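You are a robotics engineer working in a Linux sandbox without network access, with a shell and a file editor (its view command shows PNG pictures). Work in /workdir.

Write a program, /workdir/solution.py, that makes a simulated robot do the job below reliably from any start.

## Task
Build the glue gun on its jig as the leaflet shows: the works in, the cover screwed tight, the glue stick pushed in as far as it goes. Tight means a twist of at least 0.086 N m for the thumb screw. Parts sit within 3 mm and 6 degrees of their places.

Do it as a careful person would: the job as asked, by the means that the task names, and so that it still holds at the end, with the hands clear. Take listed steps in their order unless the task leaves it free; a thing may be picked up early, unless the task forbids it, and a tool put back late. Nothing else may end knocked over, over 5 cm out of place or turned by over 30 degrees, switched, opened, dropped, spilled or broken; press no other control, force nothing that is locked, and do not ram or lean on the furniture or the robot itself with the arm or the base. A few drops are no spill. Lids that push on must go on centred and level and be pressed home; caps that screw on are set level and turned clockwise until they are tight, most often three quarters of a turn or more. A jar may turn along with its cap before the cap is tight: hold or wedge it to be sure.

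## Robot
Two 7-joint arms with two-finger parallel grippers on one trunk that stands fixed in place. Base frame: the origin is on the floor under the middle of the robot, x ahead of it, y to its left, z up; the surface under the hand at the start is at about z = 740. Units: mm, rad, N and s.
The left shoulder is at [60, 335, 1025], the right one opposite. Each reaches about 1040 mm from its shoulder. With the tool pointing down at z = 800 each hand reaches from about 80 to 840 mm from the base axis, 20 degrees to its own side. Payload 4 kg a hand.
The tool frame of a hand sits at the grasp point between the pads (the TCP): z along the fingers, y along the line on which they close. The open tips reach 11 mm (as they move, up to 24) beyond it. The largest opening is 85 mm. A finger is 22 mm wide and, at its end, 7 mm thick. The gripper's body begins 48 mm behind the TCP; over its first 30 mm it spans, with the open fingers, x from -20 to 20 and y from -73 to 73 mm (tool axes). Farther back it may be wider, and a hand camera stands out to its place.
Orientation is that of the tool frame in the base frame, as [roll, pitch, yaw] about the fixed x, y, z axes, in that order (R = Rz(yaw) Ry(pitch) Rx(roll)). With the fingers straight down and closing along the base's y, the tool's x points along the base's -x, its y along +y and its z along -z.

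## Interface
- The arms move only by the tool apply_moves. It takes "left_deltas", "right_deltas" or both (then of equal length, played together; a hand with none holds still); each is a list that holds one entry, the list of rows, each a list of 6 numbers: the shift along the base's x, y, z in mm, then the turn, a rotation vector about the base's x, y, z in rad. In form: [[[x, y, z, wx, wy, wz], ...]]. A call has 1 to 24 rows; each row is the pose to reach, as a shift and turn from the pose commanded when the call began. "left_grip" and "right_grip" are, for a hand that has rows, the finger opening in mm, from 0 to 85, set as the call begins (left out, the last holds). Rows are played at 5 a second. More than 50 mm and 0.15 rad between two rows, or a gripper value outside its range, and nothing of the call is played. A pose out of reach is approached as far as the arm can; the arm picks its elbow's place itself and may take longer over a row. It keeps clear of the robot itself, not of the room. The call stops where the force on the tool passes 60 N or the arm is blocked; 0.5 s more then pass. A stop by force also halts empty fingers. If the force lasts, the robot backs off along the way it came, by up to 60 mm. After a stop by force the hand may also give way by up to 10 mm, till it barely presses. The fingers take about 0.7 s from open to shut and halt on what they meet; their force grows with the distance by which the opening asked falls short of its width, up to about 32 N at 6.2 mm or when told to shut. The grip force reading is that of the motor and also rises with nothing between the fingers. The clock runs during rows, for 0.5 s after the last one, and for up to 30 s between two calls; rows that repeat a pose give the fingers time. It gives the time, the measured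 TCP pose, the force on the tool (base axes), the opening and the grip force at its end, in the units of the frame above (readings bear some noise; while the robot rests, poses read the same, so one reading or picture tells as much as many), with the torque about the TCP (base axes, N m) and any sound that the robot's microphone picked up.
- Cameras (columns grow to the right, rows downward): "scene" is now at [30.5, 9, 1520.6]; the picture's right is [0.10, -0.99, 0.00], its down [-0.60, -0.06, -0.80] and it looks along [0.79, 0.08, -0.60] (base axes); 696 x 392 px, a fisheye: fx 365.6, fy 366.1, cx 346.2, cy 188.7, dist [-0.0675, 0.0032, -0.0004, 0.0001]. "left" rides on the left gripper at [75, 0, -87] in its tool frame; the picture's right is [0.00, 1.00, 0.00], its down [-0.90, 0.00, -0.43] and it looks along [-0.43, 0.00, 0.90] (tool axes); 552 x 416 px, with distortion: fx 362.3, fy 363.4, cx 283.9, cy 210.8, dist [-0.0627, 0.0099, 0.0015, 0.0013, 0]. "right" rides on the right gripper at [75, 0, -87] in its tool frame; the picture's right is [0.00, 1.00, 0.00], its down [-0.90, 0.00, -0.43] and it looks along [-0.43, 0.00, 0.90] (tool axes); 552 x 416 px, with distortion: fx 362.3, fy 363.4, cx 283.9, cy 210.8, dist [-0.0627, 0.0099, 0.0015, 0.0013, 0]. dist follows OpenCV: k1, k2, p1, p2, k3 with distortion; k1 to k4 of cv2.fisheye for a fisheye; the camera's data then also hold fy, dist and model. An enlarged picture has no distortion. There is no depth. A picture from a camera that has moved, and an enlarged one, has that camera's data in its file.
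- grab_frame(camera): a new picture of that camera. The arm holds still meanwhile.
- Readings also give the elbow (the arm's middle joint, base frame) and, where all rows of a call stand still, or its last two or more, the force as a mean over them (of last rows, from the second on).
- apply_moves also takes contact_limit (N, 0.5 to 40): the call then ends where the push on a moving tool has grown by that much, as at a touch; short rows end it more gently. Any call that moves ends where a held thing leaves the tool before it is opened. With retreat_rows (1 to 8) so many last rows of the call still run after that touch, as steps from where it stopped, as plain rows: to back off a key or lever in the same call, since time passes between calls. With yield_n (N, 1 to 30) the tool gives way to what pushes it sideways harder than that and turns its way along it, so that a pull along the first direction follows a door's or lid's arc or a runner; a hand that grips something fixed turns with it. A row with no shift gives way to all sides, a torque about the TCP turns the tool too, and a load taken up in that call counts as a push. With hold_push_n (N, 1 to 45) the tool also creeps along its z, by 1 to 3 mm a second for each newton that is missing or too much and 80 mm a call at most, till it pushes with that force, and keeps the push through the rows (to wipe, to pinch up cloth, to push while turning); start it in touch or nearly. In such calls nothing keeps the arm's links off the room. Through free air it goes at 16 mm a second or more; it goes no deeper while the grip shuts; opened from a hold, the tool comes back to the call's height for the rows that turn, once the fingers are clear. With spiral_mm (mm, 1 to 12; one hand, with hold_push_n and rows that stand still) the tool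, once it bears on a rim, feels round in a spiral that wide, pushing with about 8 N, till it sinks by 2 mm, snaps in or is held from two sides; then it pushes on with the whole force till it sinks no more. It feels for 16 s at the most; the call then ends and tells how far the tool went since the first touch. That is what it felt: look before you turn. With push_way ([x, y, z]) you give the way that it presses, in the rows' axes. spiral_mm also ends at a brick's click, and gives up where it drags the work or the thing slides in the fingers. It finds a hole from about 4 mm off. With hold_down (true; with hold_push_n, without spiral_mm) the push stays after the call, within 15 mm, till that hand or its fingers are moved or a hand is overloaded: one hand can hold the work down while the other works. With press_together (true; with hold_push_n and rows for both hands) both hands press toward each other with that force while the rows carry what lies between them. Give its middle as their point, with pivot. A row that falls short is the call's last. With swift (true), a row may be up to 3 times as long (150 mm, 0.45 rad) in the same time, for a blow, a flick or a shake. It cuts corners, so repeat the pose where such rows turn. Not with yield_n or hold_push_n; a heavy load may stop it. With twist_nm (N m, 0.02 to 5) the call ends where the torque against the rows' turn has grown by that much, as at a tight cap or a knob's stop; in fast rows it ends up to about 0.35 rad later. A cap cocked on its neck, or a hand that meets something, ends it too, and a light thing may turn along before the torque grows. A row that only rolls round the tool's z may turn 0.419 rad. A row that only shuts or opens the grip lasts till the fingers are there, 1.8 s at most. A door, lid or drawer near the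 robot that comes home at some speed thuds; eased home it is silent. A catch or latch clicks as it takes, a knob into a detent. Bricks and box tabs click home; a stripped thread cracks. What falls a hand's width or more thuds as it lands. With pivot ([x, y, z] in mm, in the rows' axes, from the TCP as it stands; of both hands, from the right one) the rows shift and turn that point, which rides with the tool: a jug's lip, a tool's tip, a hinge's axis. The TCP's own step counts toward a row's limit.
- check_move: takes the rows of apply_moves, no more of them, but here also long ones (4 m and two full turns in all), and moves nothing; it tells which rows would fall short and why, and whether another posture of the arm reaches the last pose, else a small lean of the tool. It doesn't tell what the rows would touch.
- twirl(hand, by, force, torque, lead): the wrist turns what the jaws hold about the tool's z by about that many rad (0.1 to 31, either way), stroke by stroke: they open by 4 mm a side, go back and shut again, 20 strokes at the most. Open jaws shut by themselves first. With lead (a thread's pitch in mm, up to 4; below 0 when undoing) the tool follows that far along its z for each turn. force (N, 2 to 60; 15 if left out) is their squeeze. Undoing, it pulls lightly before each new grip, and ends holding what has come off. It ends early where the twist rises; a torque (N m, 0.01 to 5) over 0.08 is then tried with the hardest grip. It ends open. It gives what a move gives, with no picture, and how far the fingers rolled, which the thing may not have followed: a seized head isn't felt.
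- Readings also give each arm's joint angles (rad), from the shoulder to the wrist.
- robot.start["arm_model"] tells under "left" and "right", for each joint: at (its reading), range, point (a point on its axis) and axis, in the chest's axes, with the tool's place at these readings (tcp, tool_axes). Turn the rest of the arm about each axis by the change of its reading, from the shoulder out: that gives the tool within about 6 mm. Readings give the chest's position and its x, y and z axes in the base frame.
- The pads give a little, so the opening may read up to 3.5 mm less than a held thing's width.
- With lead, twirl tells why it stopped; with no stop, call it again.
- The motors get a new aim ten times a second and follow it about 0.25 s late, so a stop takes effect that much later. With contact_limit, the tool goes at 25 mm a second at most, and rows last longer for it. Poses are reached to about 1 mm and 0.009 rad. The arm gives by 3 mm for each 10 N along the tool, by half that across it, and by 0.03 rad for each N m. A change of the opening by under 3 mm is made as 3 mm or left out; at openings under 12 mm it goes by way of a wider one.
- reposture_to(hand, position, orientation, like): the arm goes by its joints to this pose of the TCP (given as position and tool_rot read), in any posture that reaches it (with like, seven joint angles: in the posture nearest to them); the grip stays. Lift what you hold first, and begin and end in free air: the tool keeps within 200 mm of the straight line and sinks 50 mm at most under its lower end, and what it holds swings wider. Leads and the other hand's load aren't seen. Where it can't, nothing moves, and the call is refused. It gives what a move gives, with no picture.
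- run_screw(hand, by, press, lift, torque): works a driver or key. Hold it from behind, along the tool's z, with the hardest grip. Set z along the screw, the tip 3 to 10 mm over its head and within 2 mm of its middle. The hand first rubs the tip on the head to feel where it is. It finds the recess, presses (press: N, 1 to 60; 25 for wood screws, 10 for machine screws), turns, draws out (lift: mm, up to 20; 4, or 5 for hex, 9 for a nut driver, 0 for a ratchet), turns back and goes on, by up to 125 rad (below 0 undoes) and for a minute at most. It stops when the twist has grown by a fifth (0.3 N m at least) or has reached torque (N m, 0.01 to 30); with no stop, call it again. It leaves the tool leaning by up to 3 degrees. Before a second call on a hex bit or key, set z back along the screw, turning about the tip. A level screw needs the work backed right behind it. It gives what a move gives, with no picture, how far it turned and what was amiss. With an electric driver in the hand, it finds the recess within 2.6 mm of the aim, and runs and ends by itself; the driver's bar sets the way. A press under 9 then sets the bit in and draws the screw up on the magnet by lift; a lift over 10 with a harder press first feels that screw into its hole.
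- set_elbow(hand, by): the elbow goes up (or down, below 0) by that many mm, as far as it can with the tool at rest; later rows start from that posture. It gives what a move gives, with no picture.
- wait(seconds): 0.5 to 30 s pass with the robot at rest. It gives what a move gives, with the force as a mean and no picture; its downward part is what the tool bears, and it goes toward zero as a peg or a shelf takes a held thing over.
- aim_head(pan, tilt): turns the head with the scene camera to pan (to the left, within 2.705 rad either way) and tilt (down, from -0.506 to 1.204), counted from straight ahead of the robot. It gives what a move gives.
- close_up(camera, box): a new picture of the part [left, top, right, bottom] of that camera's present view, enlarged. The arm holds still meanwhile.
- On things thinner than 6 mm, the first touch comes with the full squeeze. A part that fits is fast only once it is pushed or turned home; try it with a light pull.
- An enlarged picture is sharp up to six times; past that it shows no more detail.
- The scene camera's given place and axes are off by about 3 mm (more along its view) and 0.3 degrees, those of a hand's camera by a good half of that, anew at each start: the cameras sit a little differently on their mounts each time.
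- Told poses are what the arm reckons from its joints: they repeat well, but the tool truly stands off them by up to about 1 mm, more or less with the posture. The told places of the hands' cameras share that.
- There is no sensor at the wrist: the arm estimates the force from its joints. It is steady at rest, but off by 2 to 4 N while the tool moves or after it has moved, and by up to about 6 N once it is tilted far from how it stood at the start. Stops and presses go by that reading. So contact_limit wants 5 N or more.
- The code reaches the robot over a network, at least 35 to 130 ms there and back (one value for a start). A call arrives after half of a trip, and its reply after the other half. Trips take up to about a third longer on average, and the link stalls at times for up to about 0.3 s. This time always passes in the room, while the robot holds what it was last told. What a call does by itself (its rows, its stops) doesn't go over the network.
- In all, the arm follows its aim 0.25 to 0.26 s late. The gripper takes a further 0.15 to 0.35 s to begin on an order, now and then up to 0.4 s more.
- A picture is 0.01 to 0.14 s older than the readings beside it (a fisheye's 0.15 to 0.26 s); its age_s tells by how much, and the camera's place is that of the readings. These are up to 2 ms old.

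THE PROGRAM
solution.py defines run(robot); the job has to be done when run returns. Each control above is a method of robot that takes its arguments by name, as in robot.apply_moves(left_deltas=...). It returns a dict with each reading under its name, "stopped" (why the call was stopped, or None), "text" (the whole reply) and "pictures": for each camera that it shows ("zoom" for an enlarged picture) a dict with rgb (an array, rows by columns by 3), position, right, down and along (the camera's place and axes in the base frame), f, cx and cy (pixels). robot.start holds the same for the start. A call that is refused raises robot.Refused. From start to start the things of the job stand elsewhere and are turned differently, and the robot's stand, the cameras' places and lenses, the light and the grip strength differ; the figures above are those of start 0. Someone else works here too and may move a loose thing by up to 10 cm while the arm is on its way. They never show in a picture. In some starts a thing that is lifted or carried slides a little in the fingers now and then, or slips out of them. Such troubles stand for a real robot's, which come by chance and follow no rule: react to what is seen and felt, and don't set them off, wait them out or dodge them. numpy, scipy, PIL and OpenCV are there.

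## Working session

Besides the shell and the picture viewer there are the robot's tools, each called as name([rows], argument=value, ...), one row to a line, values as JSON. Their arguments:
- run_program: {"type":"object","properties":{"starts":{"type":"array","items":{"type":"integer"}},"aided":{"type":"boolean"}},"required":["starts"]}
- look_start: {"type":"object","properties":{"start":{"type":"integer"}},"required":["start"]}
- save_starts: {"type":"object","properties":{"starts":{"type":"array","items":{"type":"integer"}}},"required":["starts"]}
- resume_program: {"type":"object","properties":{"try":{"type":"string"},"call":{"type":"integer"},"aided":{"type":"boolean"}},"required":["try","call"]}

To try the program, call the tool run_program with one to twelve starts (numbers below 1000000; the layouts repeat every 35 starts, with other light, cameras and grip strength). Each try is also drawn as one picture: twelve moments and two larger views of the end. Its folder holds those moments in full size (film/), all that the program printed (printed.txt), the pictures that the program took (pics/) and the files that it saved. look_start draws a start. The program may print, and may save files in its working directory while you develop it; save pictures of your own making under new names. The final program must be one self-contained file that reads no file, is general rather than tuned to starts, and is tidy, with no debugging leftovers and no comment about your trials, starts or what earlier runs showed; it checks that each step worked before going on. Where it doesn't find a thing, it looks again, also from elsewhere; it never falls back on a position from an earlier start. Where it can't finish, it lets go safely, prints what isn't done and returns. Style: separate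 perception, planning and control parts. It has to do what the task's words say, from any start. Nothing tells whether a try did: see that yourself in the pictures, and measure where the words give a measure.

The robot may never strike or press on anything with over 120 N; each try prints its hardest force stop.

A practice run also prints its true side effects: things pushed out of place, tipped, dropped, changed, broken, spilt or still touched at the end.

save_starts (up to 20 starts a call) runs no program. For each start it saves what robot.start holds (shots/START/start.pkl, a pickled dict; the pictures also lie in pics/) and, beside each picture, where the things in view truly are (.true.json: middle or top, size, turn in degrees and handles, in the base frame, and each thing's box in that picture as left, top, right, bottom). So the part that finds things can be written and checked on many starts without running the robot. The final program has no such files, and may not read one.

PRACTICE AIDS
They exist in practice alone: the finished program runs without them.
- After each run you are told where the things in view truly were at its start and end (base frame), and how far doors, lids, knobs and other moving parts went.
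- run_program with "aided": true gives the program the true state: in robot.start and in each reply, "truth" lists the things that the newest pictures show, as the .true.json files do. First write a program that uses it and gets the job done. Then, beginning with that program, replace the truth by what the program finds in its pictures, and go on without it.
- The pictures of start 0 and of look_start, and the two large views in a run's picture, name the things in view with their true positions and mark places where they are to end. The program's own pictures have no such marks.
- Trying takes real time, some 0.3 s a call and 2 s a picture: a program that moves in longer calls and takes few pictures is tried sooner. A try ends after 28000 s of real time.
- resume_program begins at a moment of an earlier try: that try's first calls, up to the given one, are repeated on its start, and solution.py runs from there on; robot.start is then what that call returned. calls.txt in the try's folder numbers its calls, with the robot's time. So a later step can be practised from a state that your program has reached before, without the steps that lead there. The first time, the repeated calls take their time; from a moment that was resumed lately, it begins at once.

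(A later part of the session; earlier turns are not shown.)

```bash
cd /workdir && cat src/00_head.py src/10_geometry.py src/20_models.py
```

```text
"""Builds the cordless glue gun on its jig, step by step as the leaflet shows.

The file has these parts: geometry, the models of the things, perception, planning, control
and the job. Things are found and measured by fitting the edges of their models to pictures.
"""

import itertools
from collections import Counter, namedtuple
from contextlib import contextmanager
from functools import cached_property, lru_cache, partial

import cv2
import numpy as np
from numpy.lib.stride_tricks import sliding_window_view
from scipy.ndimage import gaussian_filter, gaussian_filter1d, maximum_filter
from scipy.spatial import ConvexHull
from scipy.spatial.transform import Rotation
from scipy.special import expit

# ======================================================================================
# Geometry: poses are 4x4 matrices, lengths are in mm
# ======================================================================================

X, Y, Z = np.eye(3)


def unit(v):
    v = np.asarray(v, float)
    return v / (np.linalg.norm(v, axis=-1, keepdims=True) + 1e-12)


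def rot(vector):
    return cv2.Rodrigues(np.asarray(vector, float))[0]


def rot_vector(R):
    return Rotation.from_matrix(R).as_rotvec()


def pose(R=None, p=(0, 0, 0)):
    T = np.eye(4)
    if R is not None:
        T[:3, :3] = R
    T[:3, 3] = p
    return T


def shift(x=0.0, y=0.0, z=0.0):
    return pose(None, (x, y, z))


def turn(axis, degrees):
    return pose(rot(np.asarray(axis, float) * np.radians(degrees)))


def inverse(T):
    return pose(T[:3, :3].T, -T[:3, :3].T @ T[:3, 3])


def apply(T, points):
    return np.asarray(points, float) @ T[:3, :3].T + T[:3, 3]


def apply_all(poses, points):
    return points @ poses[:, :3, :3].transpose(0, 2, 1) + poses[:, None, :3, 3]


def moved(T, vector):
    """T shifted along the axes of its parent frame."""
    return shift(*vector) @ T


def nudged(T, step):
    """T shifted by step[:3] and turned by step[3:] about its own origin, in parent axes."""
    return pose(rot(step[3:]) @ T[:3, :3], T[:3, 3] + step[:3])


def difference(A, B):
    """The step that nudges B to A."""
    return np.r_[A[:3, 3] - B[:3, 3], rot_vector(A[:3, :3] @ B[:3, :3].T)]


def gap(A, B):
    """Distance (mm) and angle (degrees) between two poses."""
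    d = difference(A, B)
    return np.linalg.norm(d[:3]), np.degrees(np.linalg.norm(d[3:]))


def tipped(start, end):
    """The smallest turn that takes one direction to another."""
    axis = np.cross(start, end)
    angle = np.arctan2(np.linalg.norm(axis), np.dot(start, end))
    return pose(rot(angle * (unit(axis) if np.linalg.norm(axis) > 1e-9 else across(start))))


def across(axis):
    return unit(np.cross(axis, X if abs(axis[0]) < 0.9 else Y))


def levelled(T):
    return nudged(T, np.r_[0, 0, 0, rot_vector(tipped(T[:3, 2], Z)[:3, :3])])


def wrapped(degrees, middle=0.0):
    return middle + (degrees - middle + 180) % 360 - 180


class Solid:
    """A convex body spanned by two rings of corners and grown by a rounding radius."""

    def __init__(self, low, high, radius, colour):
        n = len(low)
        i, j = np.arange(n), (np.arange(n) + 1) % n
        self.corners = np.vstack([low, high])
        self.radius, self.colour = radius, colour
        self.centre = self.corners.mean(0)
        self.reach = np.linalg.norm(self.corners - self.centre, axis=1).max() + radius
        cap = np.cross(low - low.mean(0), low[j] - low.mean(0)).sum(0)
        normals = unit(np.vstack([np.cross(low[j] - low, high - low), cap, cap]))
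        anchors = np.vstack([low, low[0], high[0]])
        self.normals = normals * np.sign(((anchors - self.centre) * normals).sum(1))[:, None]
        self.offsets = (anchors * self.normals).sum(1) + radius
        self.edges = np.vstack([np.c_[i, j], np.c_[i + n, j + n], np.c_[j, j + n]])
        self.faces = np.vstack([np.c_[i, i * 0 + n], np.c_[i, i * 0 + n + 1], np.c_[i, j]])

    def distance(self, points):
        """Signed distance, underestimated off edges and corners."""
        return (points @ self.normals.T - self.offsets).max(-1)

    def hides(self, points, eye, margin):
        """Whether the body, grown by margin, lies between each point and the eye."""
        above = points @ self.normals.T - self.offsets - margin
        rate = (eye - points) @ self.normals.T
        at = -above / np.where(np.abs(rate) < 1e-9, 1e-9, rate)
        enter = np.where(rate <= -1e-9, at, 0).max(1)
        return enter < np.where(rate > -1e-9, at, 1).min(1)


def prism(outline, z0, z1, colour, radius=0.0, frame=np.eye(4)):
    """A convex outline (counter-clockwise) drawn out from z0 to z1."""
    outline = np.asarray(outline, float)
    along = unit(np.roll(outline, -1, 0) - outline)
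    inward = np.c_[-along[:, 1], along[:, 0]]
    before = np.roll(inward, 1, 0)
    core = outline + radius * (inward + before) / (1 + (inward * before).sum(1))[:, None]
    rings = [apply(frame, np.c_[core, np.full(len(core), z)]) for z in (z0 + radius, z1 - radius)]
    return Solid(*rings, radius, colour)


def box(xs, ys, zs, colour, radius=0.0, frame=np.eye(4)):
    outline = [(xs[0], ys[0]), (xs[1], ys[0]), (xs[1], ys[1]), (xs[0], ys[1])]
    return prism(outline, *zs, colour, radius, frame)


def circle(centre, axis, diameter, sides=24):
    axis = unit(axis)
    u = across(axis)
    angle = np.arange(sides)[:, None] * 2 * np.pi / sides
    ring = np.cos(angle) * u + np.sin(angle) * np.cross(axis, u)
    return np.asarray(centre, float) + ring * diameter / (1 + np.cos(np.pi / sides))


def rod(start, end, diameter, colour, radius=0.0, end_diameter=None, sides=24):
    """A cylinder or a cone."""
    start, end = np.asarray(start, float), np.asarray(end, float)
    axis = unit(end - start)
    low = circle(start + axis * radius, axis, diameter - 2 * radius, sides)
    high = circle(end - axis * radius, axis, (end_diameter or diameter) - 2 * radius, sides)
    return Solid(low, high, radius, colour)


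class Mark:
    """A closed line on a face: the rim of a hole or the border of a label."""

    def __init__(self, outline, normal):
        self.outline, self.normal = np.asarray(outline, float), unit(normal)


def hole(centre, normal, diameter):
    return Mark(circle(centre, normal, diameter), normal)


class Shape:
    """Solids and marks, with the points on their edges that a picture can show."""

    def __init__(self, solids, marks=(), spacing=1.5):
        self.solids, self.marks = list(solids), list(marks)
        rows = []
        for k, s in enumerate(self.solids):
            count = len(s.edges)
            rows.append(np.c_[s.corners[s.edges[:, 0]], s.corners[s.edges[:, 1]],
                              s.normals[s.faces[:, 0]], s.normals[s.faces[:, 1]],
                              np.full(count, s.radius), np.full(count, k)])
        for m in self.marks:
            count = len(m.outline)
            rows.append(np.c_[m.outline, np.roll(m.outline, -1, 0), np.tile(m.normal, (count, 2)),
                              np.zeros(count), np.full(count, -1)])
        rows = np.vstack(rows)
        self.start, self.span = rows[:, :3], rows[:, 3:6] - rows[:, :3]
        self.left, self.right = rows[:, 6:9], rows[:, 9:12]
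        self.radius, self.owner = rows[:, 12], rows[:, 13].astype(int)
        self.sharp = ((self.left * self.right).sum(1) < 0.85) | (self.owner < 0)
        counts = np.maximum(1, np.round(np.linalg.norm(self.span, axis=1) / spacing)).astype(int)
        self.lengths = np.linalg.norm(self.span, axis=1) / counts
        self.edge = np.repeat(np.arange(len(rows)), counts)
        self.fraction = np.concatenate([(np.arange(c) + 0.5) / c for c in counts])
        self.corners = np.vstack([s.corners for s in self.solids])
        self.radii = np.concatenate([np.full(len(s.corners), s.radius) for s in self.solids])
        self._drop_seams()
        self.centre = (self.points.min(0) + self.points.max(0)) / 2
        self.reach = np.linalg.norm(self.points - self.centre, axis=1).max()

    def _drop_seams(self):
        """Leave out the edges that lie in or on another solid of the same colour."""
        edge = self.edge
        points = (self.start[edge] + self.span[edge] * self.fraction[:, None]
                  + unit(self.left[edge] + self.right[edge]) * self.radius[edge, None])
        colours = np.array([s.colour for s in self.solids] + [""])[self.owner[edge]]
        buried = np.zeros(len(edge), bool)
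        for k, s in enumerate(self.solids):
            buried |= ((self.owner[edge] != k) & (colours == s.colour)
                       & (s.distance(points) < 0.05 + 0.4 * self.radius[edge]))
        self.edge, self.fraction = edge[~buried], self.fraction[~buried]
        self.points = points[~buried]

    @cached_property
    def areas(self):
        """The mean area that each of the colours takes up in a picture."""
        return {colour: ConvexHull(np.vstack([s.corners for s in self.solids if s.colour == colour])).area / 4
                for colour in {s.colour for s in self.solids}}

    def bottom(self, T):
        return (apply(T, self.corners)[:, 2] - self.radii).min()

    def base(self, T):
        """The lowest height of the main body, which comes first among the solids."""
        return apply(T, self.solids[0].corners)[:, 2].min() - self.solids[0].radius

    def hides(self, points, eye, margin=0.0, owner=None):
        hidden = np.zeros(len(points), bool)
        rays = unit(points - eye)
        for k, s in enumerate(self.solids):
            offset = s.centre - eye
            near = offset @ offset - (rays @ offset) ** 2 < (s.reach + max(margin, 0)) ** 2
            near &= ~hidden if owner is None else ~hidden & (owner != k)
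            if near.any():
                hidden[near] = s.hides(points[near], eye, margin)
        return hidden

    def edge_points(self, eye, edge, fraction):
        """Points on the rounded edges as seen from the eye, their outward sides and kinds."""
        core = self.start[edge] + self.span[edge] * fraction[:, None]
        left, right, ray = self.left[edge], self.right[edge], unit(eye - core)
        facing_left, facing_right = (left * ray).sum(1), (right * ray).sum(1)
        outline = (facing_left > 0) != (facing_right > 0)
        crease = (np.minimum(facing_left, facing_right) > 0.12) & self.sharp[edge]
        middle, side = unit(left + right), unit(np.cross(self.span[edge], ray))
        side *= np.where((side * middle).sum(1) < 0, -1, 1)[:, None]
        points = core + self.radius[edge, None] * np.where(outline[:, None], side, middle)
        return points, side, outline, crease

    def contour(self, eye, keep=None):
        """Indices, points, outward sides and outline flags of the edge points in sight."""
        points, side, outline, crease = self.edge_points(eye, self.edge, self.fraction)
        index = np.flatnonzero((outline | crease) & (True if keep is None else keep(points)))
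        owner = self.owner[self.edge[index]]
        lifted = points[index] + 0.15 * unit(eye - points[index])
        index = index[~self.hides(lifted, eye, 0.02, owner)]
        return index, points[index], side[index], outline[index]


# ======================================================================================
# Models. The gun's frame: x to the rear, y away from the handle, z up from the jig
# ======================================================================================

TABLE, JIG_TOP, BOARD_TOP, RACK_TOP = 740.0, 752.0, 748.0, 16.0
FLOOR, WALL_TOP, BOSS_TOP, COVER_TOP, BORE = 4.9, 14.8, 25.5, 29.6, 14.9
OUTLINE = np.array([(-84, -14), (-58, -22), (-36, -22), (-20, -42), (22, -42), (42, -150),
                    (48, -156), (80, -150), (83, -143), (64, -36), (72, -20), (72, 14), (64, 22),
                    (-58, 22), (-84, 14)], float)
PIECES = ([0, 1, 2, 13, 14], [13, 2, 9, 10, 11, 12], [2, 3, 4, 9], [4, 5, 6, 7, 8, 9])
BOSSES = ((-26, -21.5), (28, 13.5), (62.4, -141.6))
PIN = (-4, -31)
PEGS = ((-48.5, -27), (77, -13), (24, -85), (79, -91), (64.5, -158), (-38.5, 27), (41, 27))
JIG_MIDDLE, JIG_HOLD, LEAFLET_LEAN = (-8, -62, 0), (-106, -40, 0), 29.0
HEAD, PITCH, THREAD, LET_GO = 9.0, 0.7, 4.7, 7.5
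STICK_OUT, REAR_WALL, GUIDE_MOUTH, STICK_HOME = 86.0, 72.0, 62.0, -43.0
RACK_HOLES, CRADLE = ((-75, -95), (-30, -95), (15, -95)), (0, 111, 15.5)
# x, y, turn, length, width, height of the side ribs, height of the end ribs
POCKETS = {"heater": (-60, 0, 0, 37, 21.2, 11.3, 7.1),
           "sleeve": (-27.5, 0, 0, 19, 19, 10.3, 10.3),
           "carriage": (4, 0, 0, 17, 23, 10.3, 10.3),
           "guide": (54, 0, 0, 23, 19, 10.3, 10.3),
           "pilot light": (23.5, -21, 0, 12, 12, 10.3, 10.3),
           "switch": (47, -24, 0, 19, 13, 10.3, 10.3),
           "cell": (50, -74, 10.5, 19, 66, 13.9, 13.9),
           "charging module": (58.8, -121.6, 10.5, 21, 11, 10.3, 10.3)}


def block(length, width, height, colour, radius):
    return box((-length / 2, length / 2), (-width / 2, width / 2), (-height / 2, height / 2),
               colour, radius)


def label(x, y, length, width, degrees=0.0):
    corners = np.array([(-1, -1, 0), (1, -1, 0), (1, 1, 0), (-1, 1, 0)]) * (length, width, 0) / 2
    return Mark(apply(shift(x, y) @ turn(Z, degrees), corners), Z)


def housing_shape():
    solids = [prism(OUTLINE[piece], 0, 4.3, "yellow") for piece in PIECES]
    walls = [(OUTLINE[i], OUTLINE[(i + 1) % 15]) for i in range(15) if i not in (3, 10, 14)]
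    walls += [(OUTLINE[10], (72, -5)), ((72, 5), OUTLINE[11]),
              (OUTLINE[14], (-84, 8)), ((-84, -8), OUTLINE[0])]
    for start, end in walls:
        dx, dy = np.subtract(end, start)
        frame = shift(*start) @ turn(Z, np.degrees(np.arctan2(dy, dx)))
        solids.append(box((0, np.hypot(dx, dy)), (0, 2.3), (3, WALL_TOP), "yellow", 0.45, frame))
    for x, y, degrees, length, width, sides, ends in POCKETS.values():
        frame, a, b = shift(x, y) @ turn(Z, degrees), length / 2, width / 2
        for xs, ys, top in (((-a, a), (b, b + 2), sides), ((-a, a), (-b - 2, -b), sides),
                            ((a, a + 2), (-b - 2, b + 2), ends),
                            ((-a - 2, -a), (-b - 2, b + 2), ends)):
            solids.append(box(xs, ys, (3, top), "yellow", 0.45, frame))
    solids += [rod((x, y, 1), (x, y, BOSS_TOP), 9.2, "yellow") for x, y in BOSSES]
    solids += [rod((*PIN, 1), (*PIN, 23.9), 5.1, "yellow"),
               rod((*PIN, 23.9), (*PIN, 24.7), 5.1, "yellow", end_diameter=3.6)]
    return Shape(solids, [hole((x, y, BOSS_TOP), Z, 4.2) for x, y in BOSSES], 2.0)


def jig_shape():
    return Shape([box((-123, 107), (-172, 48), (-12, 0), "slate", 2.2)]
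                 + [rod((x, y, 0), (x, y, 8), 10, "steel", sides=12) for x, y in PEGS], (), 6.0)


def cover_shape():
    marks = [hole((x, y, 0), Z, 5.3) for x, y in BOSSES]
    marks += [hole((23.5, -21, 0), Z, 8.7), label(47, -24, 10.8, 10.8), label(-10, 4, 40, 13),
              label(52.5, -87.1, 24, 66, 10.5)]
    marks += [label(-70 + 6 * i, 0, 2, 16, -15) for i in range(5)]
    solids = [prism(OUTLINE[piece], WALL_TOP - COVER_TOP, 0, "yellow", 1.0) for piece in PIECES]
    return Shape(solids, marks, 2.0)


def left_board_shape():
    return Shape([box((-80, 80), (-110, 110), (-8, 0), "wood", 0.5),
                  rod((45, -30.5, -1), (45, -30.5, 6), 4.6, "wood", sides=8),
                  *(box((x - 2, x + 2), (-80, -30), (-1, 8), "wood") for x in (-11.5, 11.5))],
                 (), 3.0)


def right_board_shape():
    solids = [box((-100, 100), (-125, 125), (-8, 0), "wood", 0.5),
              box((-92, 32), (-108, -82), (-1, RACK_TOP), "wood", 0.3)]
    for x in (-45, 45):
        solids.append(box((x - 5, x + 5), (100, 122), (-1, 12), "wood", 0.3))
        solids += [box((x - 5, x + 5), (y - 2.2, y + 2.2), (0, 16), "wood", 0.3)
                   for y in (105.2, 116.8)]
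    return Shape(solids, [hole((x, y, RACK_TOP), Z, 5.5) for x, y in RACK_HOLES], 2.0)


def leaflet_shape():
    return Shape([box((0, 3), (-210, 210), (1.5, 301), "white", 0, turn(Y, LEAFLET_LEAN))], (), 6.0)


def bored_block_shape(length, width, colour):
    return Shape([block(length, width, 20, colour, 1.5)],
                 [hole(X * s * length / 2, X * s, 12) for s in (1, -1)], 1.0)


def heater_shape():
    return Shape([block(36, 20, 20, "steel", 3), rod(-17 * X, -32 * X, 14, "black"),
                  rod(-32 * X, -40 * X, 14, "black", end_diameter=8.8),
                  rod(-40 * X, -51 * X, 8.4, "brass", end_diameter=2.4)], (), 1.2)


def pilot_shape():
    return Shape([block(11, 11, 19, "grey", 1), rod(8 * Z, 16 * Z, 5, "green", sides=16),
                  rod(16 * Z, 17 * Z, 5, "green", end_diameter=3, sides=16)], (), 1.0)


def switch_shape():
    return Shape([block(18, 12, 14, "black", 1),
                  box((-3.5, 3.5), (-3.5, 3.5), (5, 21), "red", 0.7)], (), 1.0)


def trigger_shape():
    lever = ([(-3, 0), (4, -26.5), (17, -20), (4, -2)],
             [(4, -26.5), (-1.5, -44), (4, -50), (13.5, -46), (17, -20)])
    return Shape([rod(-9 * Z, 9 * Z, 13, "black")] + [prism(o, -7, 7, "black", 0.8) for o in lever],
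                 [hole(9 * s * Z, s * Z, 5.8) for s in (1, -1)], 1.2)


def cell_shape():
    return Shape([rod(-32.5 * Y, 32.5 * Y, 18, "blue", 0.6)],
                 [hole(32.5 * s * Y, s * Y, 12) for s in (1, -1)], 1.5)


def screw_shape():
    return Shape([rod(-4.5 * Z, 4.5 * Z, 16, "brass", 1.2),
                  rod(-18.5 * Z, -4 * Z, 3.8, "brass", 0.8, sides=16)], (), 1.0)


# Two opposite faces: frame's y runs from one to the other; patch is their half size in x and z.
Grip = namedtuple("Grip", "frame width patch")


def block_grips(length, width, height, radius):
    a, b, c = np.array([length, width, height]) / 2 - radius
    return [Grip(np.eye(4), width, (a, c)), Grip(turn(Z, 90), length, (b, c)),
            Grip(turn(X, 90), height, (a, b))]


def turns(axis, count):
    return [turn(axis, 360 * i / count) for i in range(count)]


def combined(first, second):
    return [A @ B for A in first for B in second]


class Kind:
    """A sort of thing.

    symmetries are the turns that leave it the same; rests are the directions in its frame
    that point up when it lies on a flat top; a round thing has an axis.
    """

    def __init__(self, name, shape, symmetries=(np.eye(4),), rests=(Z,), grips=(), axis=None):
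        self.name, self.shape, self.grips, self.axis = name, shape, grips, axis
        self.symmetries = np.array(symmetries)
        self.rests = [tipped(unit(up), Z) for up in rests]

    def resting(self, T, height):
        """T raised or lowered until the part stands on a top at that height."""
        return moved(T, (height - self.shape.bottom(T)) * Z)

    def nearest(self, T, goal):
        """The pose that looks like T and is turned least from the goal."""
        poses = T @ self.symmetries
        T = poses[np.argmax((poses[:, :3, :3] * goal[:3, :3]).sum((1, 2)))]
        if self.axis is None:
            return T
        return T @ pose(rot(self.axis * (rot_vector(T[:3, :3].T @ goal[:3, :3]) @ self.axis)))

    def rolled(self, T):
        """The pose that looks like T in which a round thing has a level direction across it."""
        if self.axis is None or abs(T[2, :3] @ self.axis) > 0.98:
            return T
        return T @ tipped(np.roll(self.axis, 1), unit(np.cross(T[2, :3], self.axis)))


def block_kind(name, shape, size, radius):
    return Kind(name, shape, combined(turns(X, 2), turns(Z, 2)), (Z, X, Y),
                block_grips(*size, radius))


def make_kinds():
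    return {kind.name: kind for kind in (
        Kind("jig", jig_shape()), Kind("housing", housing_shape()), Kind("leaflet", leaflet_shape()),
        Kind("left board", left_board_shape()), Kind("right board", right_board_shape()),
        block_kind("sleeve", bored_block_shape(18, 18, "red"), (18, 18, 20), 1.5),
        Kind("heater", heater_shape(), turns(X, 4), [Z], block_grips(36, 20, 20, 3)[:1]),
        block_kind("guide", bored_block_shape(22, 18, "black"), (22, 18, 20), 1.5),
        block_kind("carriage", bored_block_shape(16, 22, "white"), (16, 22, 20), 1.5),
        Kind("pilot light", pilot_shape(), turns(Z, 4), (Z, X), block_grips(11, 11, 19, 1)[:1]),
        Kind("switch", switch_shape(), turns(Z, 2), (Z, X, Y),
             block_grips(18, 12, 14, 1)[:2]
             + [Grip(shift(z=14) @ turn(Z, a), 7, (2.8, 6.3)) for a in (0, 90)]),
        Kind("trigger", trigger_shape(), [np.eye(4)],
             ((-0.015, 0.05, 1), (-0.015, 0.05, -1), (0.993, 0.113, 0), (-0.9, -0.44, 0)),
             [Grip(turn(Z, -72), 12.4, (1.5, 9)), Grip(turn(X, 90), 18, (5, 5)),
              Grip(turn(Z, 6.5) @ shift(-0.8, -21.8), 56.6, (1.5, 7))]),
        block_kind("charging module", Shape([block(20, 10, 18, "green", 1)], (), 1.0),
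                   (20, 10, 18), 1),
        Kind("cell", cell_shape(), combined(turns(Y, 24), turns(Z, 2)), (Z, Y),
             [Grip(turn(Z, 90), 18, (20, 1.5)), Grip(np.eye(4), 65, (6, 6))], Y),
        Kind("cover", cover_shape(), [np.eye(4)], [Z],
             [Grip(shift(45.5, -55, -7.4) @ turn(Z, 100.3), 42.5, (9, 7))]),
        Kind("screw", screw_shape(), turns(Z, 24), (Z, -Z, X),
             [Grip(np.eye(4), 16, (1.5, 3.4)), Grip(shift(z=-12), 3.8, (0.5, 6))], Z),
        Kind("stick", Shape([rod(-75 * X, 75 * X, 7, "white", 0.7)], (), 1.5),
             combined(turns(X, 24), turns(Z, 2)), [Z], [Grip(shift(64), 7, (10, 1))], X))}


KINDS = make_kinds()
LEVER = Kind("lever", KINDS["trigger"].shape, grips=[Grip(shift(6, -43) @ turn(Z, 77.5), 15, (3, 6))])
FIXTURES = ("jig", "housing", "leaflet", "left board", "right board")
FLOORS = (BOARD_TOP + RACK_TOP, BOARD_TOP + 12, JIG_TOP + FLOOR, JIG_TOP, BOARD_TOP, TABLE)
WORKS = ("sleeve", "heater", "guide", "carriage", "pilot light", "switch", "trigger",
         "charging module", "cell")

# How a part goes in: the heights over its seat below which it is in, below which it has caught
# the opening, and at which it is free; how far off it may be to go in, and to be caught.
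Entry = namedtuple("Entry", "inside caught free play catch")
ENTRIES = {**dict.fromkeys(WORKS, Entry(3.0, 5.0, 8.0, 0.9, 1.5)),
           "heater": Entry(1.7, 5.5, 9.0, 0.9, 1.7), "trigger": Entry(2.2, 13.0, 22.0, 1.0, 1.6),
           "cover": Entry(1.1, 5.3, 10.0, 0.5, 1.3), "screw": Entry(0.5, 5.4, 9.0, 0.7, 2.1)}


def seat_of(name):
    """Where one of the works belongs, in the gun's frame."""
    x, y, degrees = POCKETS[name][:3] if name in POCKETS else (*PIN, 0)
    return KINDS[name].resting(shift(x, y) @ turn(Z, degrees), FLOOR)


def screw_at(boss, rise):
    """The pose, in the gun's frame, of a screw whose head is rise above the cover."""
    return shift(*boss, COVER_TOP + rise + HEAD / 2)


def stick_at(tip, droop=0.0):
    """The pose, in the gun's frame, of the stick when its tip has come to that x."""
    return shift(GUIDE_MOUTH, 0, BORE) @ turn(Y, droop) @ shift(tip + 75 - GUIDE_MOUTH)


def tip_depth(width):
    """How far the finger tips reach beyond the TCP at an opening."""
    return np.sqrt(57.5 ** 2 - (width / 2 - 5.6) ** 2) - 32.55


def pad_shape(width):
    """The two finger pads in the tool's frame."""
    angle = np.linspace(0, np.pi / 2, 6)
    corner = np.c_[6 + 5 * np.cos(angle), 5 * np.sin(angle) - 5]
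    outline = np.vstack([[(-11, -37.5), (11, -37.5)], corner, corner[::-1] * (-1, 1)])
    frame = shift(z=tip_depth(width)) @ turn(X, 90)
    return Shape([prism(outline, y, y + 6.58, "black", 0, frame)
                  for y in (width / 2, -width / 2 - 6.58)], (), 1.0)


def finger_boxes(width, opening):
    """Boxes (x, y and z ranges) that the fingers sweep between two openings, tips first."""
    tip = tip_depth(width)
    return [((-side, side), sorted((s * width / 2, s * (opening / 2 + out))),
             (tip - back, tip - front))
            for side, out, front, back in ((11, 6.6, 0, 37.5), (7.5, 11.3, 5.5, 40),
                                           (7.5, 12.8, 8.5, 40), (14, 22, 33, 62), (20, 32, 43, 75))
            for s in (1, -1)]


@lru_cache(maxsize=None)
def finger_shape(width):
    return Shape([box(*sides, "black") for sides in finger_boxes(width, width)], (), 1000)


BODY_BOXES = [((-20, 20), (-73, 73), (-85, -48)), ((-45, 45), (-45, 45), (-150, -62)),
              ((45, 105), (-22, 22), (-125, -72)), ((-55, 55), (-55, 55), (-360, -150))]
```

```bash
cd /workdir && cat src/30_vision.py src/35_match.py
```

```text
# ======================================================================================
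# Perception: pictures, and fitting models to them
# ======================================================================================

LINEAR = ((np.arange(256) / 255) ** 2.2).astype(np.float32)
NEAR_REACHES = (2, 1.5, 1, 1, 0.6, 0.4, 0.3)
FAR_REACHES = (4, 3, *NEAR_REACHES)


def camera_pose(picture):
    u, _, v = np.linalg.svd(np.array([picture[k] for k in ("right", "down", "along")]).T)
    return pose(u @ v, picture["position"])


def light_of(rgb, gain):
    """The linear light in a picture; where red is clipped, it is guessed from the other two."""
    light = LINEAR[rgb] * np.float32(gain)
    red, green, blue = np.moveaxis(light, -1, 0)
    guess = green * np.clip(green / (blue + 1e-4), 1, 2.2) ** 0.6
    light[..., 0] = np.where(rgb[..., 0] > 250, np.maximum(red, guess), red)
    return light


class View:
    """An enlarged picture, the pose of its camera, and the things that stand in its way."""

    def __init__(self, picture, correction, gain):
        self.pose = correction @ camera_pose(picture)
        self.focal, self.middle = picture["f"], np.array([picture["cx"], picture["cy"]])
        self.light = cv2.GaussianBlur(light_of(picture["rgb"], gain), (0, 0), 0.6)
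        self.size = np.array(self.light.shape[1::-1])
        self.blockers = []

    @property
    def eye(self):
        return self.pose[:3, 3]

    def project(self, points):
        local = (points - self.eye) @ self.pose[:3, :3]
        return self.middle + self.focal * local[..., :2] / np.maximum(local[..., 2:], 1.0)

    def cast(self, place, height):
        """The point at a height that a place in the picture shows."""
        ray = self.pose[:3, :3] @ np.r_[(place - self.middle) / self.focal, 1]
        return self.eye + ray * (height - self.eye[2]) / min(ray[2], -1e-3)

    def pixel(self, point):
        """The size of a pixel at a point, in mm."""
        return np.linalg.norm(point - self.eye) / self.focal

    def off_centre(self, point):
        return abs(self.project(point) / self.size - 0.5).max()

    def frames(self, points):
        place = self.project(points)
        return ((place > 3) & (place < self.size - 4)).all(-1)

    def sees(self, points, others=()):
        seen = self.frames(points)
        for shape, T, margin in (*self.blockers, *others):
            back = inverse(T)
            seen[seen] = ~shape.hides(apply(back, points[seen]), apply(back, self.eye), margin)
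        return seen

    def sample(self, image, points):
        place = self.project(points).astype(np.float32)
        return cv2.remap(image, place[..., 0], place[..., 1], cv2.INTER_LINEAR,
                         borderMode=cv2.BORDER_REPLICATE)


class Trace:
    """The edge points of a shape that a view shows."""

    def __init__(self, view, shape, T, others=()):
        index, points, side, outline = shape.contour(apply(inverse(T), view.eye),
                                                     lambda p: view.frames(apply(T, p)))
        seen = view.sees(apply(T, points), others)
        edge = shape.edge[index[seen]]
        self.view, self.outline, self.owner = view, outline[seen], shape.owner[edge]
        self.points, self.side = apply(T, points[seen]), side[seen] @ T[:3, :3].T
        self.along, self.length = unit(shape.span[edge]) @ T[:3, :3].T, shape.lengths[edge]
        self.pixel = view.pixel(self.points.mean(0) if len(edge) else T[:3, 3])

    def edges(self, reach):
        """Offset (mm, outward) and contrast of the likeliest edge within reach of each point."""
        reach = max(reach, 1.5 * self.pixel)
        step = max(self.pixel / 2, reach / 24)
        count = int(np.ceil(reach / step))
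        offsets = step * np.arange(-count - 6, count + 7)
        line = self.points[:, None] + self.side[:, None] * offsets[:, None]
        profile = np.mean([self.view.sample(self.view.light, line + self.along[:, None] * 2 * k * step)
                           for k in range(-2, 3)], axis=0)
        slope = gaussian_filter1d(profile, 1.6, axis=1, order=1)
        level = gaussian_filter1d(profile, 4.0, axis=1) + 0.004
        sharp = np.linalg.norm(slope, axis=2)[:, 5:-5]
        contrast = 230 * np.linalg.norm(slope * level ** -0.55, axis=2)[:, 6:-6]
        before, here, after = sharp[:, :-2], sharp[:, 1:-1], sharp[:, 2:]
        offsets = offsets[6:-6]
        merit = np.sqrt(contrast) * np.exp(-(offsets / reach) ** 2) * ((here > before) & (here >= after))
        best = np.arange(len(merit)), merit.argmax(1)
        bend = np.minimum(before - 2 * here + after, -1e-9)[best]
        offset = offsets[best[1]] + np.clip((before - after)[best] / bend, -1, 1) * step / 2
        return offset, np.where(merit[best] > 0, contrast[best], 0)


def fit(shapes, T, views, spread, reaches, others=(), slack=0.0, axes=np.eye(3)):
    """Refine the pose T, known to within spread, until the model's edges lie on the pictured ones.

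    shapes is one shape, or one for each view. Each view may be off by slack on its own.
    spread holds three shifts and three turns, along and about the axes.
    """
    shapes = shapes if isinstance(shapes, list) else [shapes] * len(views)
    root = np.kron(np.eye(2), axes) / spread
    prior, start = root @ root.T, T
    own, play = [np.zeros(6) for _ in views], np.repeat([slack, slack / 300], 3) ** 2
    for reach in reaches:
        normal, pull, parts = prior.copy(), prior @ difference(start, T), []
        for shape, view, offset in zip(shapes, views, own):
            trace = Trace(view, shape, nudged(T, offset), others)
            A, b = np.zeros((6, 6)), np.zeros(6)
            if len(trace.points) > 5:
                error, contrast = trace.edges(reach)
                noise = 0.05 + 0.3 * trace.pixel
                weight = np.minimum(contrast / 15, 1) / (1 + (error / max(reach / 3, noise)) ** 2)
                weight *= np.where(trace.outline, 1, 0.4) * np.where(trace.side[:, 2] < -0.2, 0.5, 1)
                J = np.c_[trace.side, np.cross(trace.points - T[:3, 3], trace.side)]
                weighted = J.T * weight / (8 * noise ** 2)
                H = weighted @ J
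                loosen = np.linalg.inv(np.eye(6) + H * play)
                A, b = loosen @ H, loosen @ (weighted @ error + H @ offset)
            normal, pull = normal + A, pull + b
            parts.append((A, b))
        step = np.linalg.solve(normal, pull)
        own = [play * (b - A @ step) for A, b in parts]
        T = nudged(T, step)
    return T




TABLE_TONE = (0.20, 0.36, 0.27)
# The ranges of each colour's redness, yellowness and lightness (logarithms, white-balanced).
COLOURS = {"black": ((-0.3, 0.7), (-0.4, 1.0), (-7.0, -2.9)),
           "red": ((1.5, 6.0), (0.5, 4.0), (-5.0, 0.0)),
           "blue": ((-4.0, -1.1), (-3.5, -1.3), (-4.0, 0.0)),
           "green": ((-6.0, -1.3), (-0.7, 2.5), (-5.0, 0.0)),
           "yellow": ((0.1, 1.0), (1.65, 6.0), (-4.0, 0.0)),
           "brass": ((-0.1, 1.2), (2.2, 6.0), (-4.6, -1.0)),
           "white": ((-0.2, 0.35), (-0.3, 0.8), (-1.8, 1.0)),
           "grey": ((-0.25, 0.4), (-0.3, 0.9), (-3.6, -1.3)),
           "steel": ((-0.25, 0.4), (-0.3, 1.0), (-2.6, 1.0)),
           "slate": ((-0.15, 0.1), (-0.3, 0.05), (-2.5, -1.8)),
           "wood": ((0.27, 0.75), (0.65, 1.45), (-2.2, -0.2)),
           "table": ((-0.9, -0.42), (-0.3, 0.3), (-3.6, -0.6))}
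BACKDROP = ("table", "wood", "slate")


def white_balance(view, spot, extent):
    """The gain that gives its true colour to the bare table around a spot."""
    ticks = np.linspace(-1, 1, 15)
    points = spot + np.stack(np.meshgrid(ticks * extent[0], ticks * extent[1], 0), -1)[:, :, 0]
    return np.array(TABLE_TONE) / np.median(view.sample(view.light, points), axis=(0, 1))


def colour_maps(light):
    """How surely each pixel has each of the colours, from 0 to 1."""
    red, green, blue = np.moveaxis(np.log(light + 0.004), -1, 0)
    traits = red - green, (red + green) / 2 - blue, (red + green + blue) / 3
    fits = {name: np.exp(-sum(((trait - trait.clip(*limits)) / soft) ** 2
                              for trait, limits, soft in zip(traits, ranges, (0.15, 0.25, 0.35))))
            for name, ranges in COLOURS.items()}
    return {name: own / (1 + 2 * sum(fits[other] for other in BACKDROP if other != name))
            for name, own in fits.items()}


def edge_maps(light, directions):
    """How clearly an edge of each direction runs through each pixel."""
    tone = cv2.GaussianBlur((light + 0.004) ** 0.35, (0, 0), 0.6)
    dx, dy = (cv2.Sobel(tone, cv2.CV_32F, i, 1 - i) / 8 for i in (1, 0))
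    maps = []
    for angle in np.arange(directions) * np.pi / directions:
        c, s = np.float32([np.cos(angle), np.sin(angle)])
        edge = np.linalg.norm(c * dx + s * dy, axis=2) - np.linalg.norm(c * dy - s * dx, axis=2)
        edge = np.maximum(edge, 0)
        edge *= edge / (cv2.dilate(edge, np.ones((5, 5))) + 1e-6)
        maps.append(edge / (edge + 0.012))
    return maps


@lru_cache(maxsize=None)
def attitudes(kind, cell, leaning=False):
    """The ways in which a thing may lie, flat or leaning, that differ on a map of that cell size."""
    step, tips = np.clip(np.degrees(2.4 * cell / kind.shape.reach), 3, 15), kind.rests
    if leaning:
        step, rank = 16.0, np.arange(140)
        height, angle = 1 - (2 * rank + 1) / 140, rank * np.pi * (3 - np.sqrt(5))
        ups = np.c_[np.cos(angle), np.sin(angle)] * np.sqrt(1 - height ** 2)[:, None]
        tips = [tipped(np.r_[up, z], Z) for up, z in zip(ups, height)]
    kept, alike = [], np.zeros((0, 16))
    for tip, yaw in itertools.product(tips, np.arange(0, 360, step)):
        T = turn(Z, yaw) @ tip
        if not (alike @ T.ravel() > 2 + 2 * np.cos(np.radians(0.75 * step))).any():
            kept.append(T)
            alike = np.vstack([alike, (T @ kind.symmetries).reshape(-1, 16)])
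    return kept


def leanings(T):
    """The ways in which a large thing that heads about as T does may lean on others."""
    return [turn(unit(axis), tilt) @ turn(Z, yaw) @ levelled(T) for tilt in (6, 12, 18, 25)
            for axis in circle(0 * Z, Z, 2, 3 + tilt // 2) for yaw in range(-8, 9, 4)]


class Cues:
    """Coarse maps of a view's edges and colours, less the colours that known things explain."""

    DIRECTIONS, BORDER = 8, 40

    def __init__(self, view, spot, cell, known=()):
        self.view, self.cell = view, max(cell, view.pixel(spot))
        size = np.round(view.size * view.pixel(spot) / self.cell).astype(int)
        self.scale = size / view.size
        light = cv2.resize(view.light, tuple(size), interpolation=cv2.INTER_AREA)
        colours, free = colour_maps(light), np.ones(size[::-1], np.float32)
        for shape, T in known:
            patches = [(s.colour, s.corners, s.radius) for s in shape.solids]
            for colour, corners, radius in patches + [("black", m.outline, 0) for m in shape.marks]:
                hull = cv2.convexHull(np.round(self.place(apply(T, corners))).astype(np.int32))
                inside = cv2.fillConvexPoly(np.zeros_like(free), hull, 1)
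                cv2.polylines(inside, [hull], True, 1, 1 + int(2 * (radius + 1) / self.cell))
                if colour not in BACKDROP:
                    free *= 1 - inside * np.minimum(4 * colours[colour], 1)
        self.colours = {name: colour * free for name, colour in colours.items()}
        self.maps = np.pad(edge_maps(light, self.DIRECTIONS) + list(self.colours.values()),
                           ((0, 0), (self.BORDER,) * 2, (self.BORDER,) * 2))

    def place(self, points):
        return (self.view.project(points) + 0.5) * self.scale - 0.5

    def layer(self, colour):
        return self.DIRECTIONS + list(COLOURS).index(colour)

    def spots(self, kind, floor):
        """Points where the colours suit a thing, the best first."""
        shape, response = kind.shape, 0.0
        sigma = shape.reach / 2.5 / self.cell
        for colour, area in shape.areas.items():
            sureness = self.colours[colour] ** (2 if shape.reach > 60 else 1)
            near, far = (gaussian_filter(sureness, sigma * k, truncate=3) for k in (1, 2.5))
            expected = min(area / (2 * np.pi * (sigma * self.cell) ** 2), 1) / 3
            response += np.clip((near - far) / expected, -1, 1) + 0.1 * near
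        y, x = np.nonzero((response == maximum_filter(response, int(2 * sigma) | 1)) & (response > 0.2))
        height = floor + min(shape.centre[2] - shape.bottom(np.eye(4)), 12)
        return [(response[j, i], self.view.cast((np.array([i, j]) + 0.5) / self.scale - 0.5, height))
                for i, j in zip(x, y)]

    def moves(self, point, shifts):
        """By how many cells the shifts move a point."""
        moves = np.round(self.place(point + shifts) - self.place(point))
        return moves.clip(-self.BORDER, self.BORDER).astype(int)

    def votes(self, shape, T, others=(), low=(0, 0), size=(1, 1)):
        """How well the shape at T matches, for a window of moves that begins at low."""
        trace = Trace(self.view, shape, T, others)
        places = self.place(trace.points)
        dx, dy = (self.place(trace.points + trace.along) - places).T
        lengths, rim = np.hypot(dx, dy) * trace.length * self.cell, trace.outline
        slopes = np.round(np.arctan2(dx, -dy) / np.pi * self.DIRECTIONS).astype(int) % self.DIRECTIONS
        tints = np.array([self.layer(s.colour) for s in shape.solids])[trace.owner[rim]]
        aside = (self.place(trace.points + trace.side * 1.5 * self.cell) - places)[rim]
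        places = np.vstack([places, places[rim] - aside, places[rim] + aside])
        edges = np.where(rim, 1, 0.5) * lengths
        weights = np.r_[edges, 0.6 * lengths[rim], -0.3 * lengths[rim]].astype(np.float32)
        windows = sliding_window_view(self.maps, tuple(size[::-1]), axis=(1, 2))
        corners = np.round(places).astype(int) + low + self.BORDER
        x, y = np.clip(corners, 0, np.array(windows.shape[2:0:-1]) - 1).T
        total = np.tensordot(weights, windows[np.r_[slopes, tints, tints], y, x], 1)
        return total - 0.3 * edges.sum() - 0.15 * lengths[rim].sum()


def match(kind, cues, spot, span, floors, turned, others=()):
    """Scored poses of a thing within span of a spot, its lowest point at one of the floors."""
    shape, cell, floor = kind.shape, cues[0].cell, np.mean(floors)
    ticks = np.arange(-span, span + cell / 2, cell)
    shifts = np.stack(np.meshgrid(ticks, ticks, np.subtract(floors, floor)), -1).reshape(-1, 3)
    windows = []
    for moves in (c.moves(spot, shifts) for c in cues):
        low, size = moves.min(0), np.ptp(moves, axis=0) + 1
        windows.append((low, size, (moves - low) @ (1, size[0])))
    found, best = [], []
    for T in turned:
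        T = kind.resting(moved(T, spot - apply(T, shape.centre)), floor)
        votes = sum(c.votes(shape, T, others, low, size).take(index)
                    for c, (low, size, index) in zip(cues, windows))
        found.append((votes.max(), moved(T, shifts[votes.argmax()])))
    for score, T in sorted(found, key=lambda item: -item[0]):
        if len(best) < 4 and all(gap(kind.nearest(T, other), other)[1] > 25 for _, other in best):
            best.append((score, T))
    return best


def refine(kind, T, views, span, degrees, rise, others=()):
    """Measure a thing that has shifted by up to span, and turned a little, from the pose T."""
    shape, centre = kind.shape, apply(T, kind.shape.centre)
    cell = np.clip(shape.reach / 90, 0.8, 1.5)
    count = int(np.radians(degrees) * shape.reach / (2 * cell) + 0.5)
    turned = [turn(Z, degrees * i / max(count, 1)) @ T for i in range(-count, count + 1)]
    cues = [Cues(view, centre, cell) for view in views]
    T = match(kind, cues, centre, span, [shape.bottom(T)], turned, others)[0][1]
    spread = (2, 2, rise, 1e-3, 1e-3, 3 / shape.reach)
    return fit(shape, T, views, spread, (3, *NEAR_REACHES), others, 0.3 * (len(views) - 1))


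def evidence(shape, T, views, others=()):
    """The share of a shape's edges that the views show, and the length (mm) by which they win."""
    shown = length = 0.0
    for view in views:
        trace = Trace(view, shape, T, others)
        if len(trace.points) > 5:
            slack = 0.25 + 0.6 * trace.pixel
            error, contrast = trace.edges(2 * slack)
            weights = np.where(trace.outline, 1, 0.5) * trace.length
            shown += weights @ (contrast / (contrast + 4) * np.exp(-(error / slack) ** 2 / 2))
            length += weights.sum()
    return shown / max(length, 1.0), shown - 0.3 * length


def mount_error(widths, views):
    """How a hand camera sits off its told place, from views of the pads in the tool's frame."""
    shapes, results = [pad_shape(width) for width in widths], []
    for guess in itertools.product((-2.5, 2.5), (-4, 0, 4), (-2.5, 2.5)):
        T = fit(shapes, shift(*guess), views, [3] * 3 + [0.002] * 3, (4, 3, 2, 2, 1.5, 1, 1, 0.5))
        results.append((sum(evidence(s, T, [view])[0] for s, view in zip(shapes, views)), T))
    share, T = max(results, key=lambda result: result[0])
    T = fit(shapes, shift(*T[:3, 3]), views, [3] * 3 + [0.002] * 3, (1, 0.5, 0.5, 0.3, 0.3))
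    return inverse(T), share / len(views)
```

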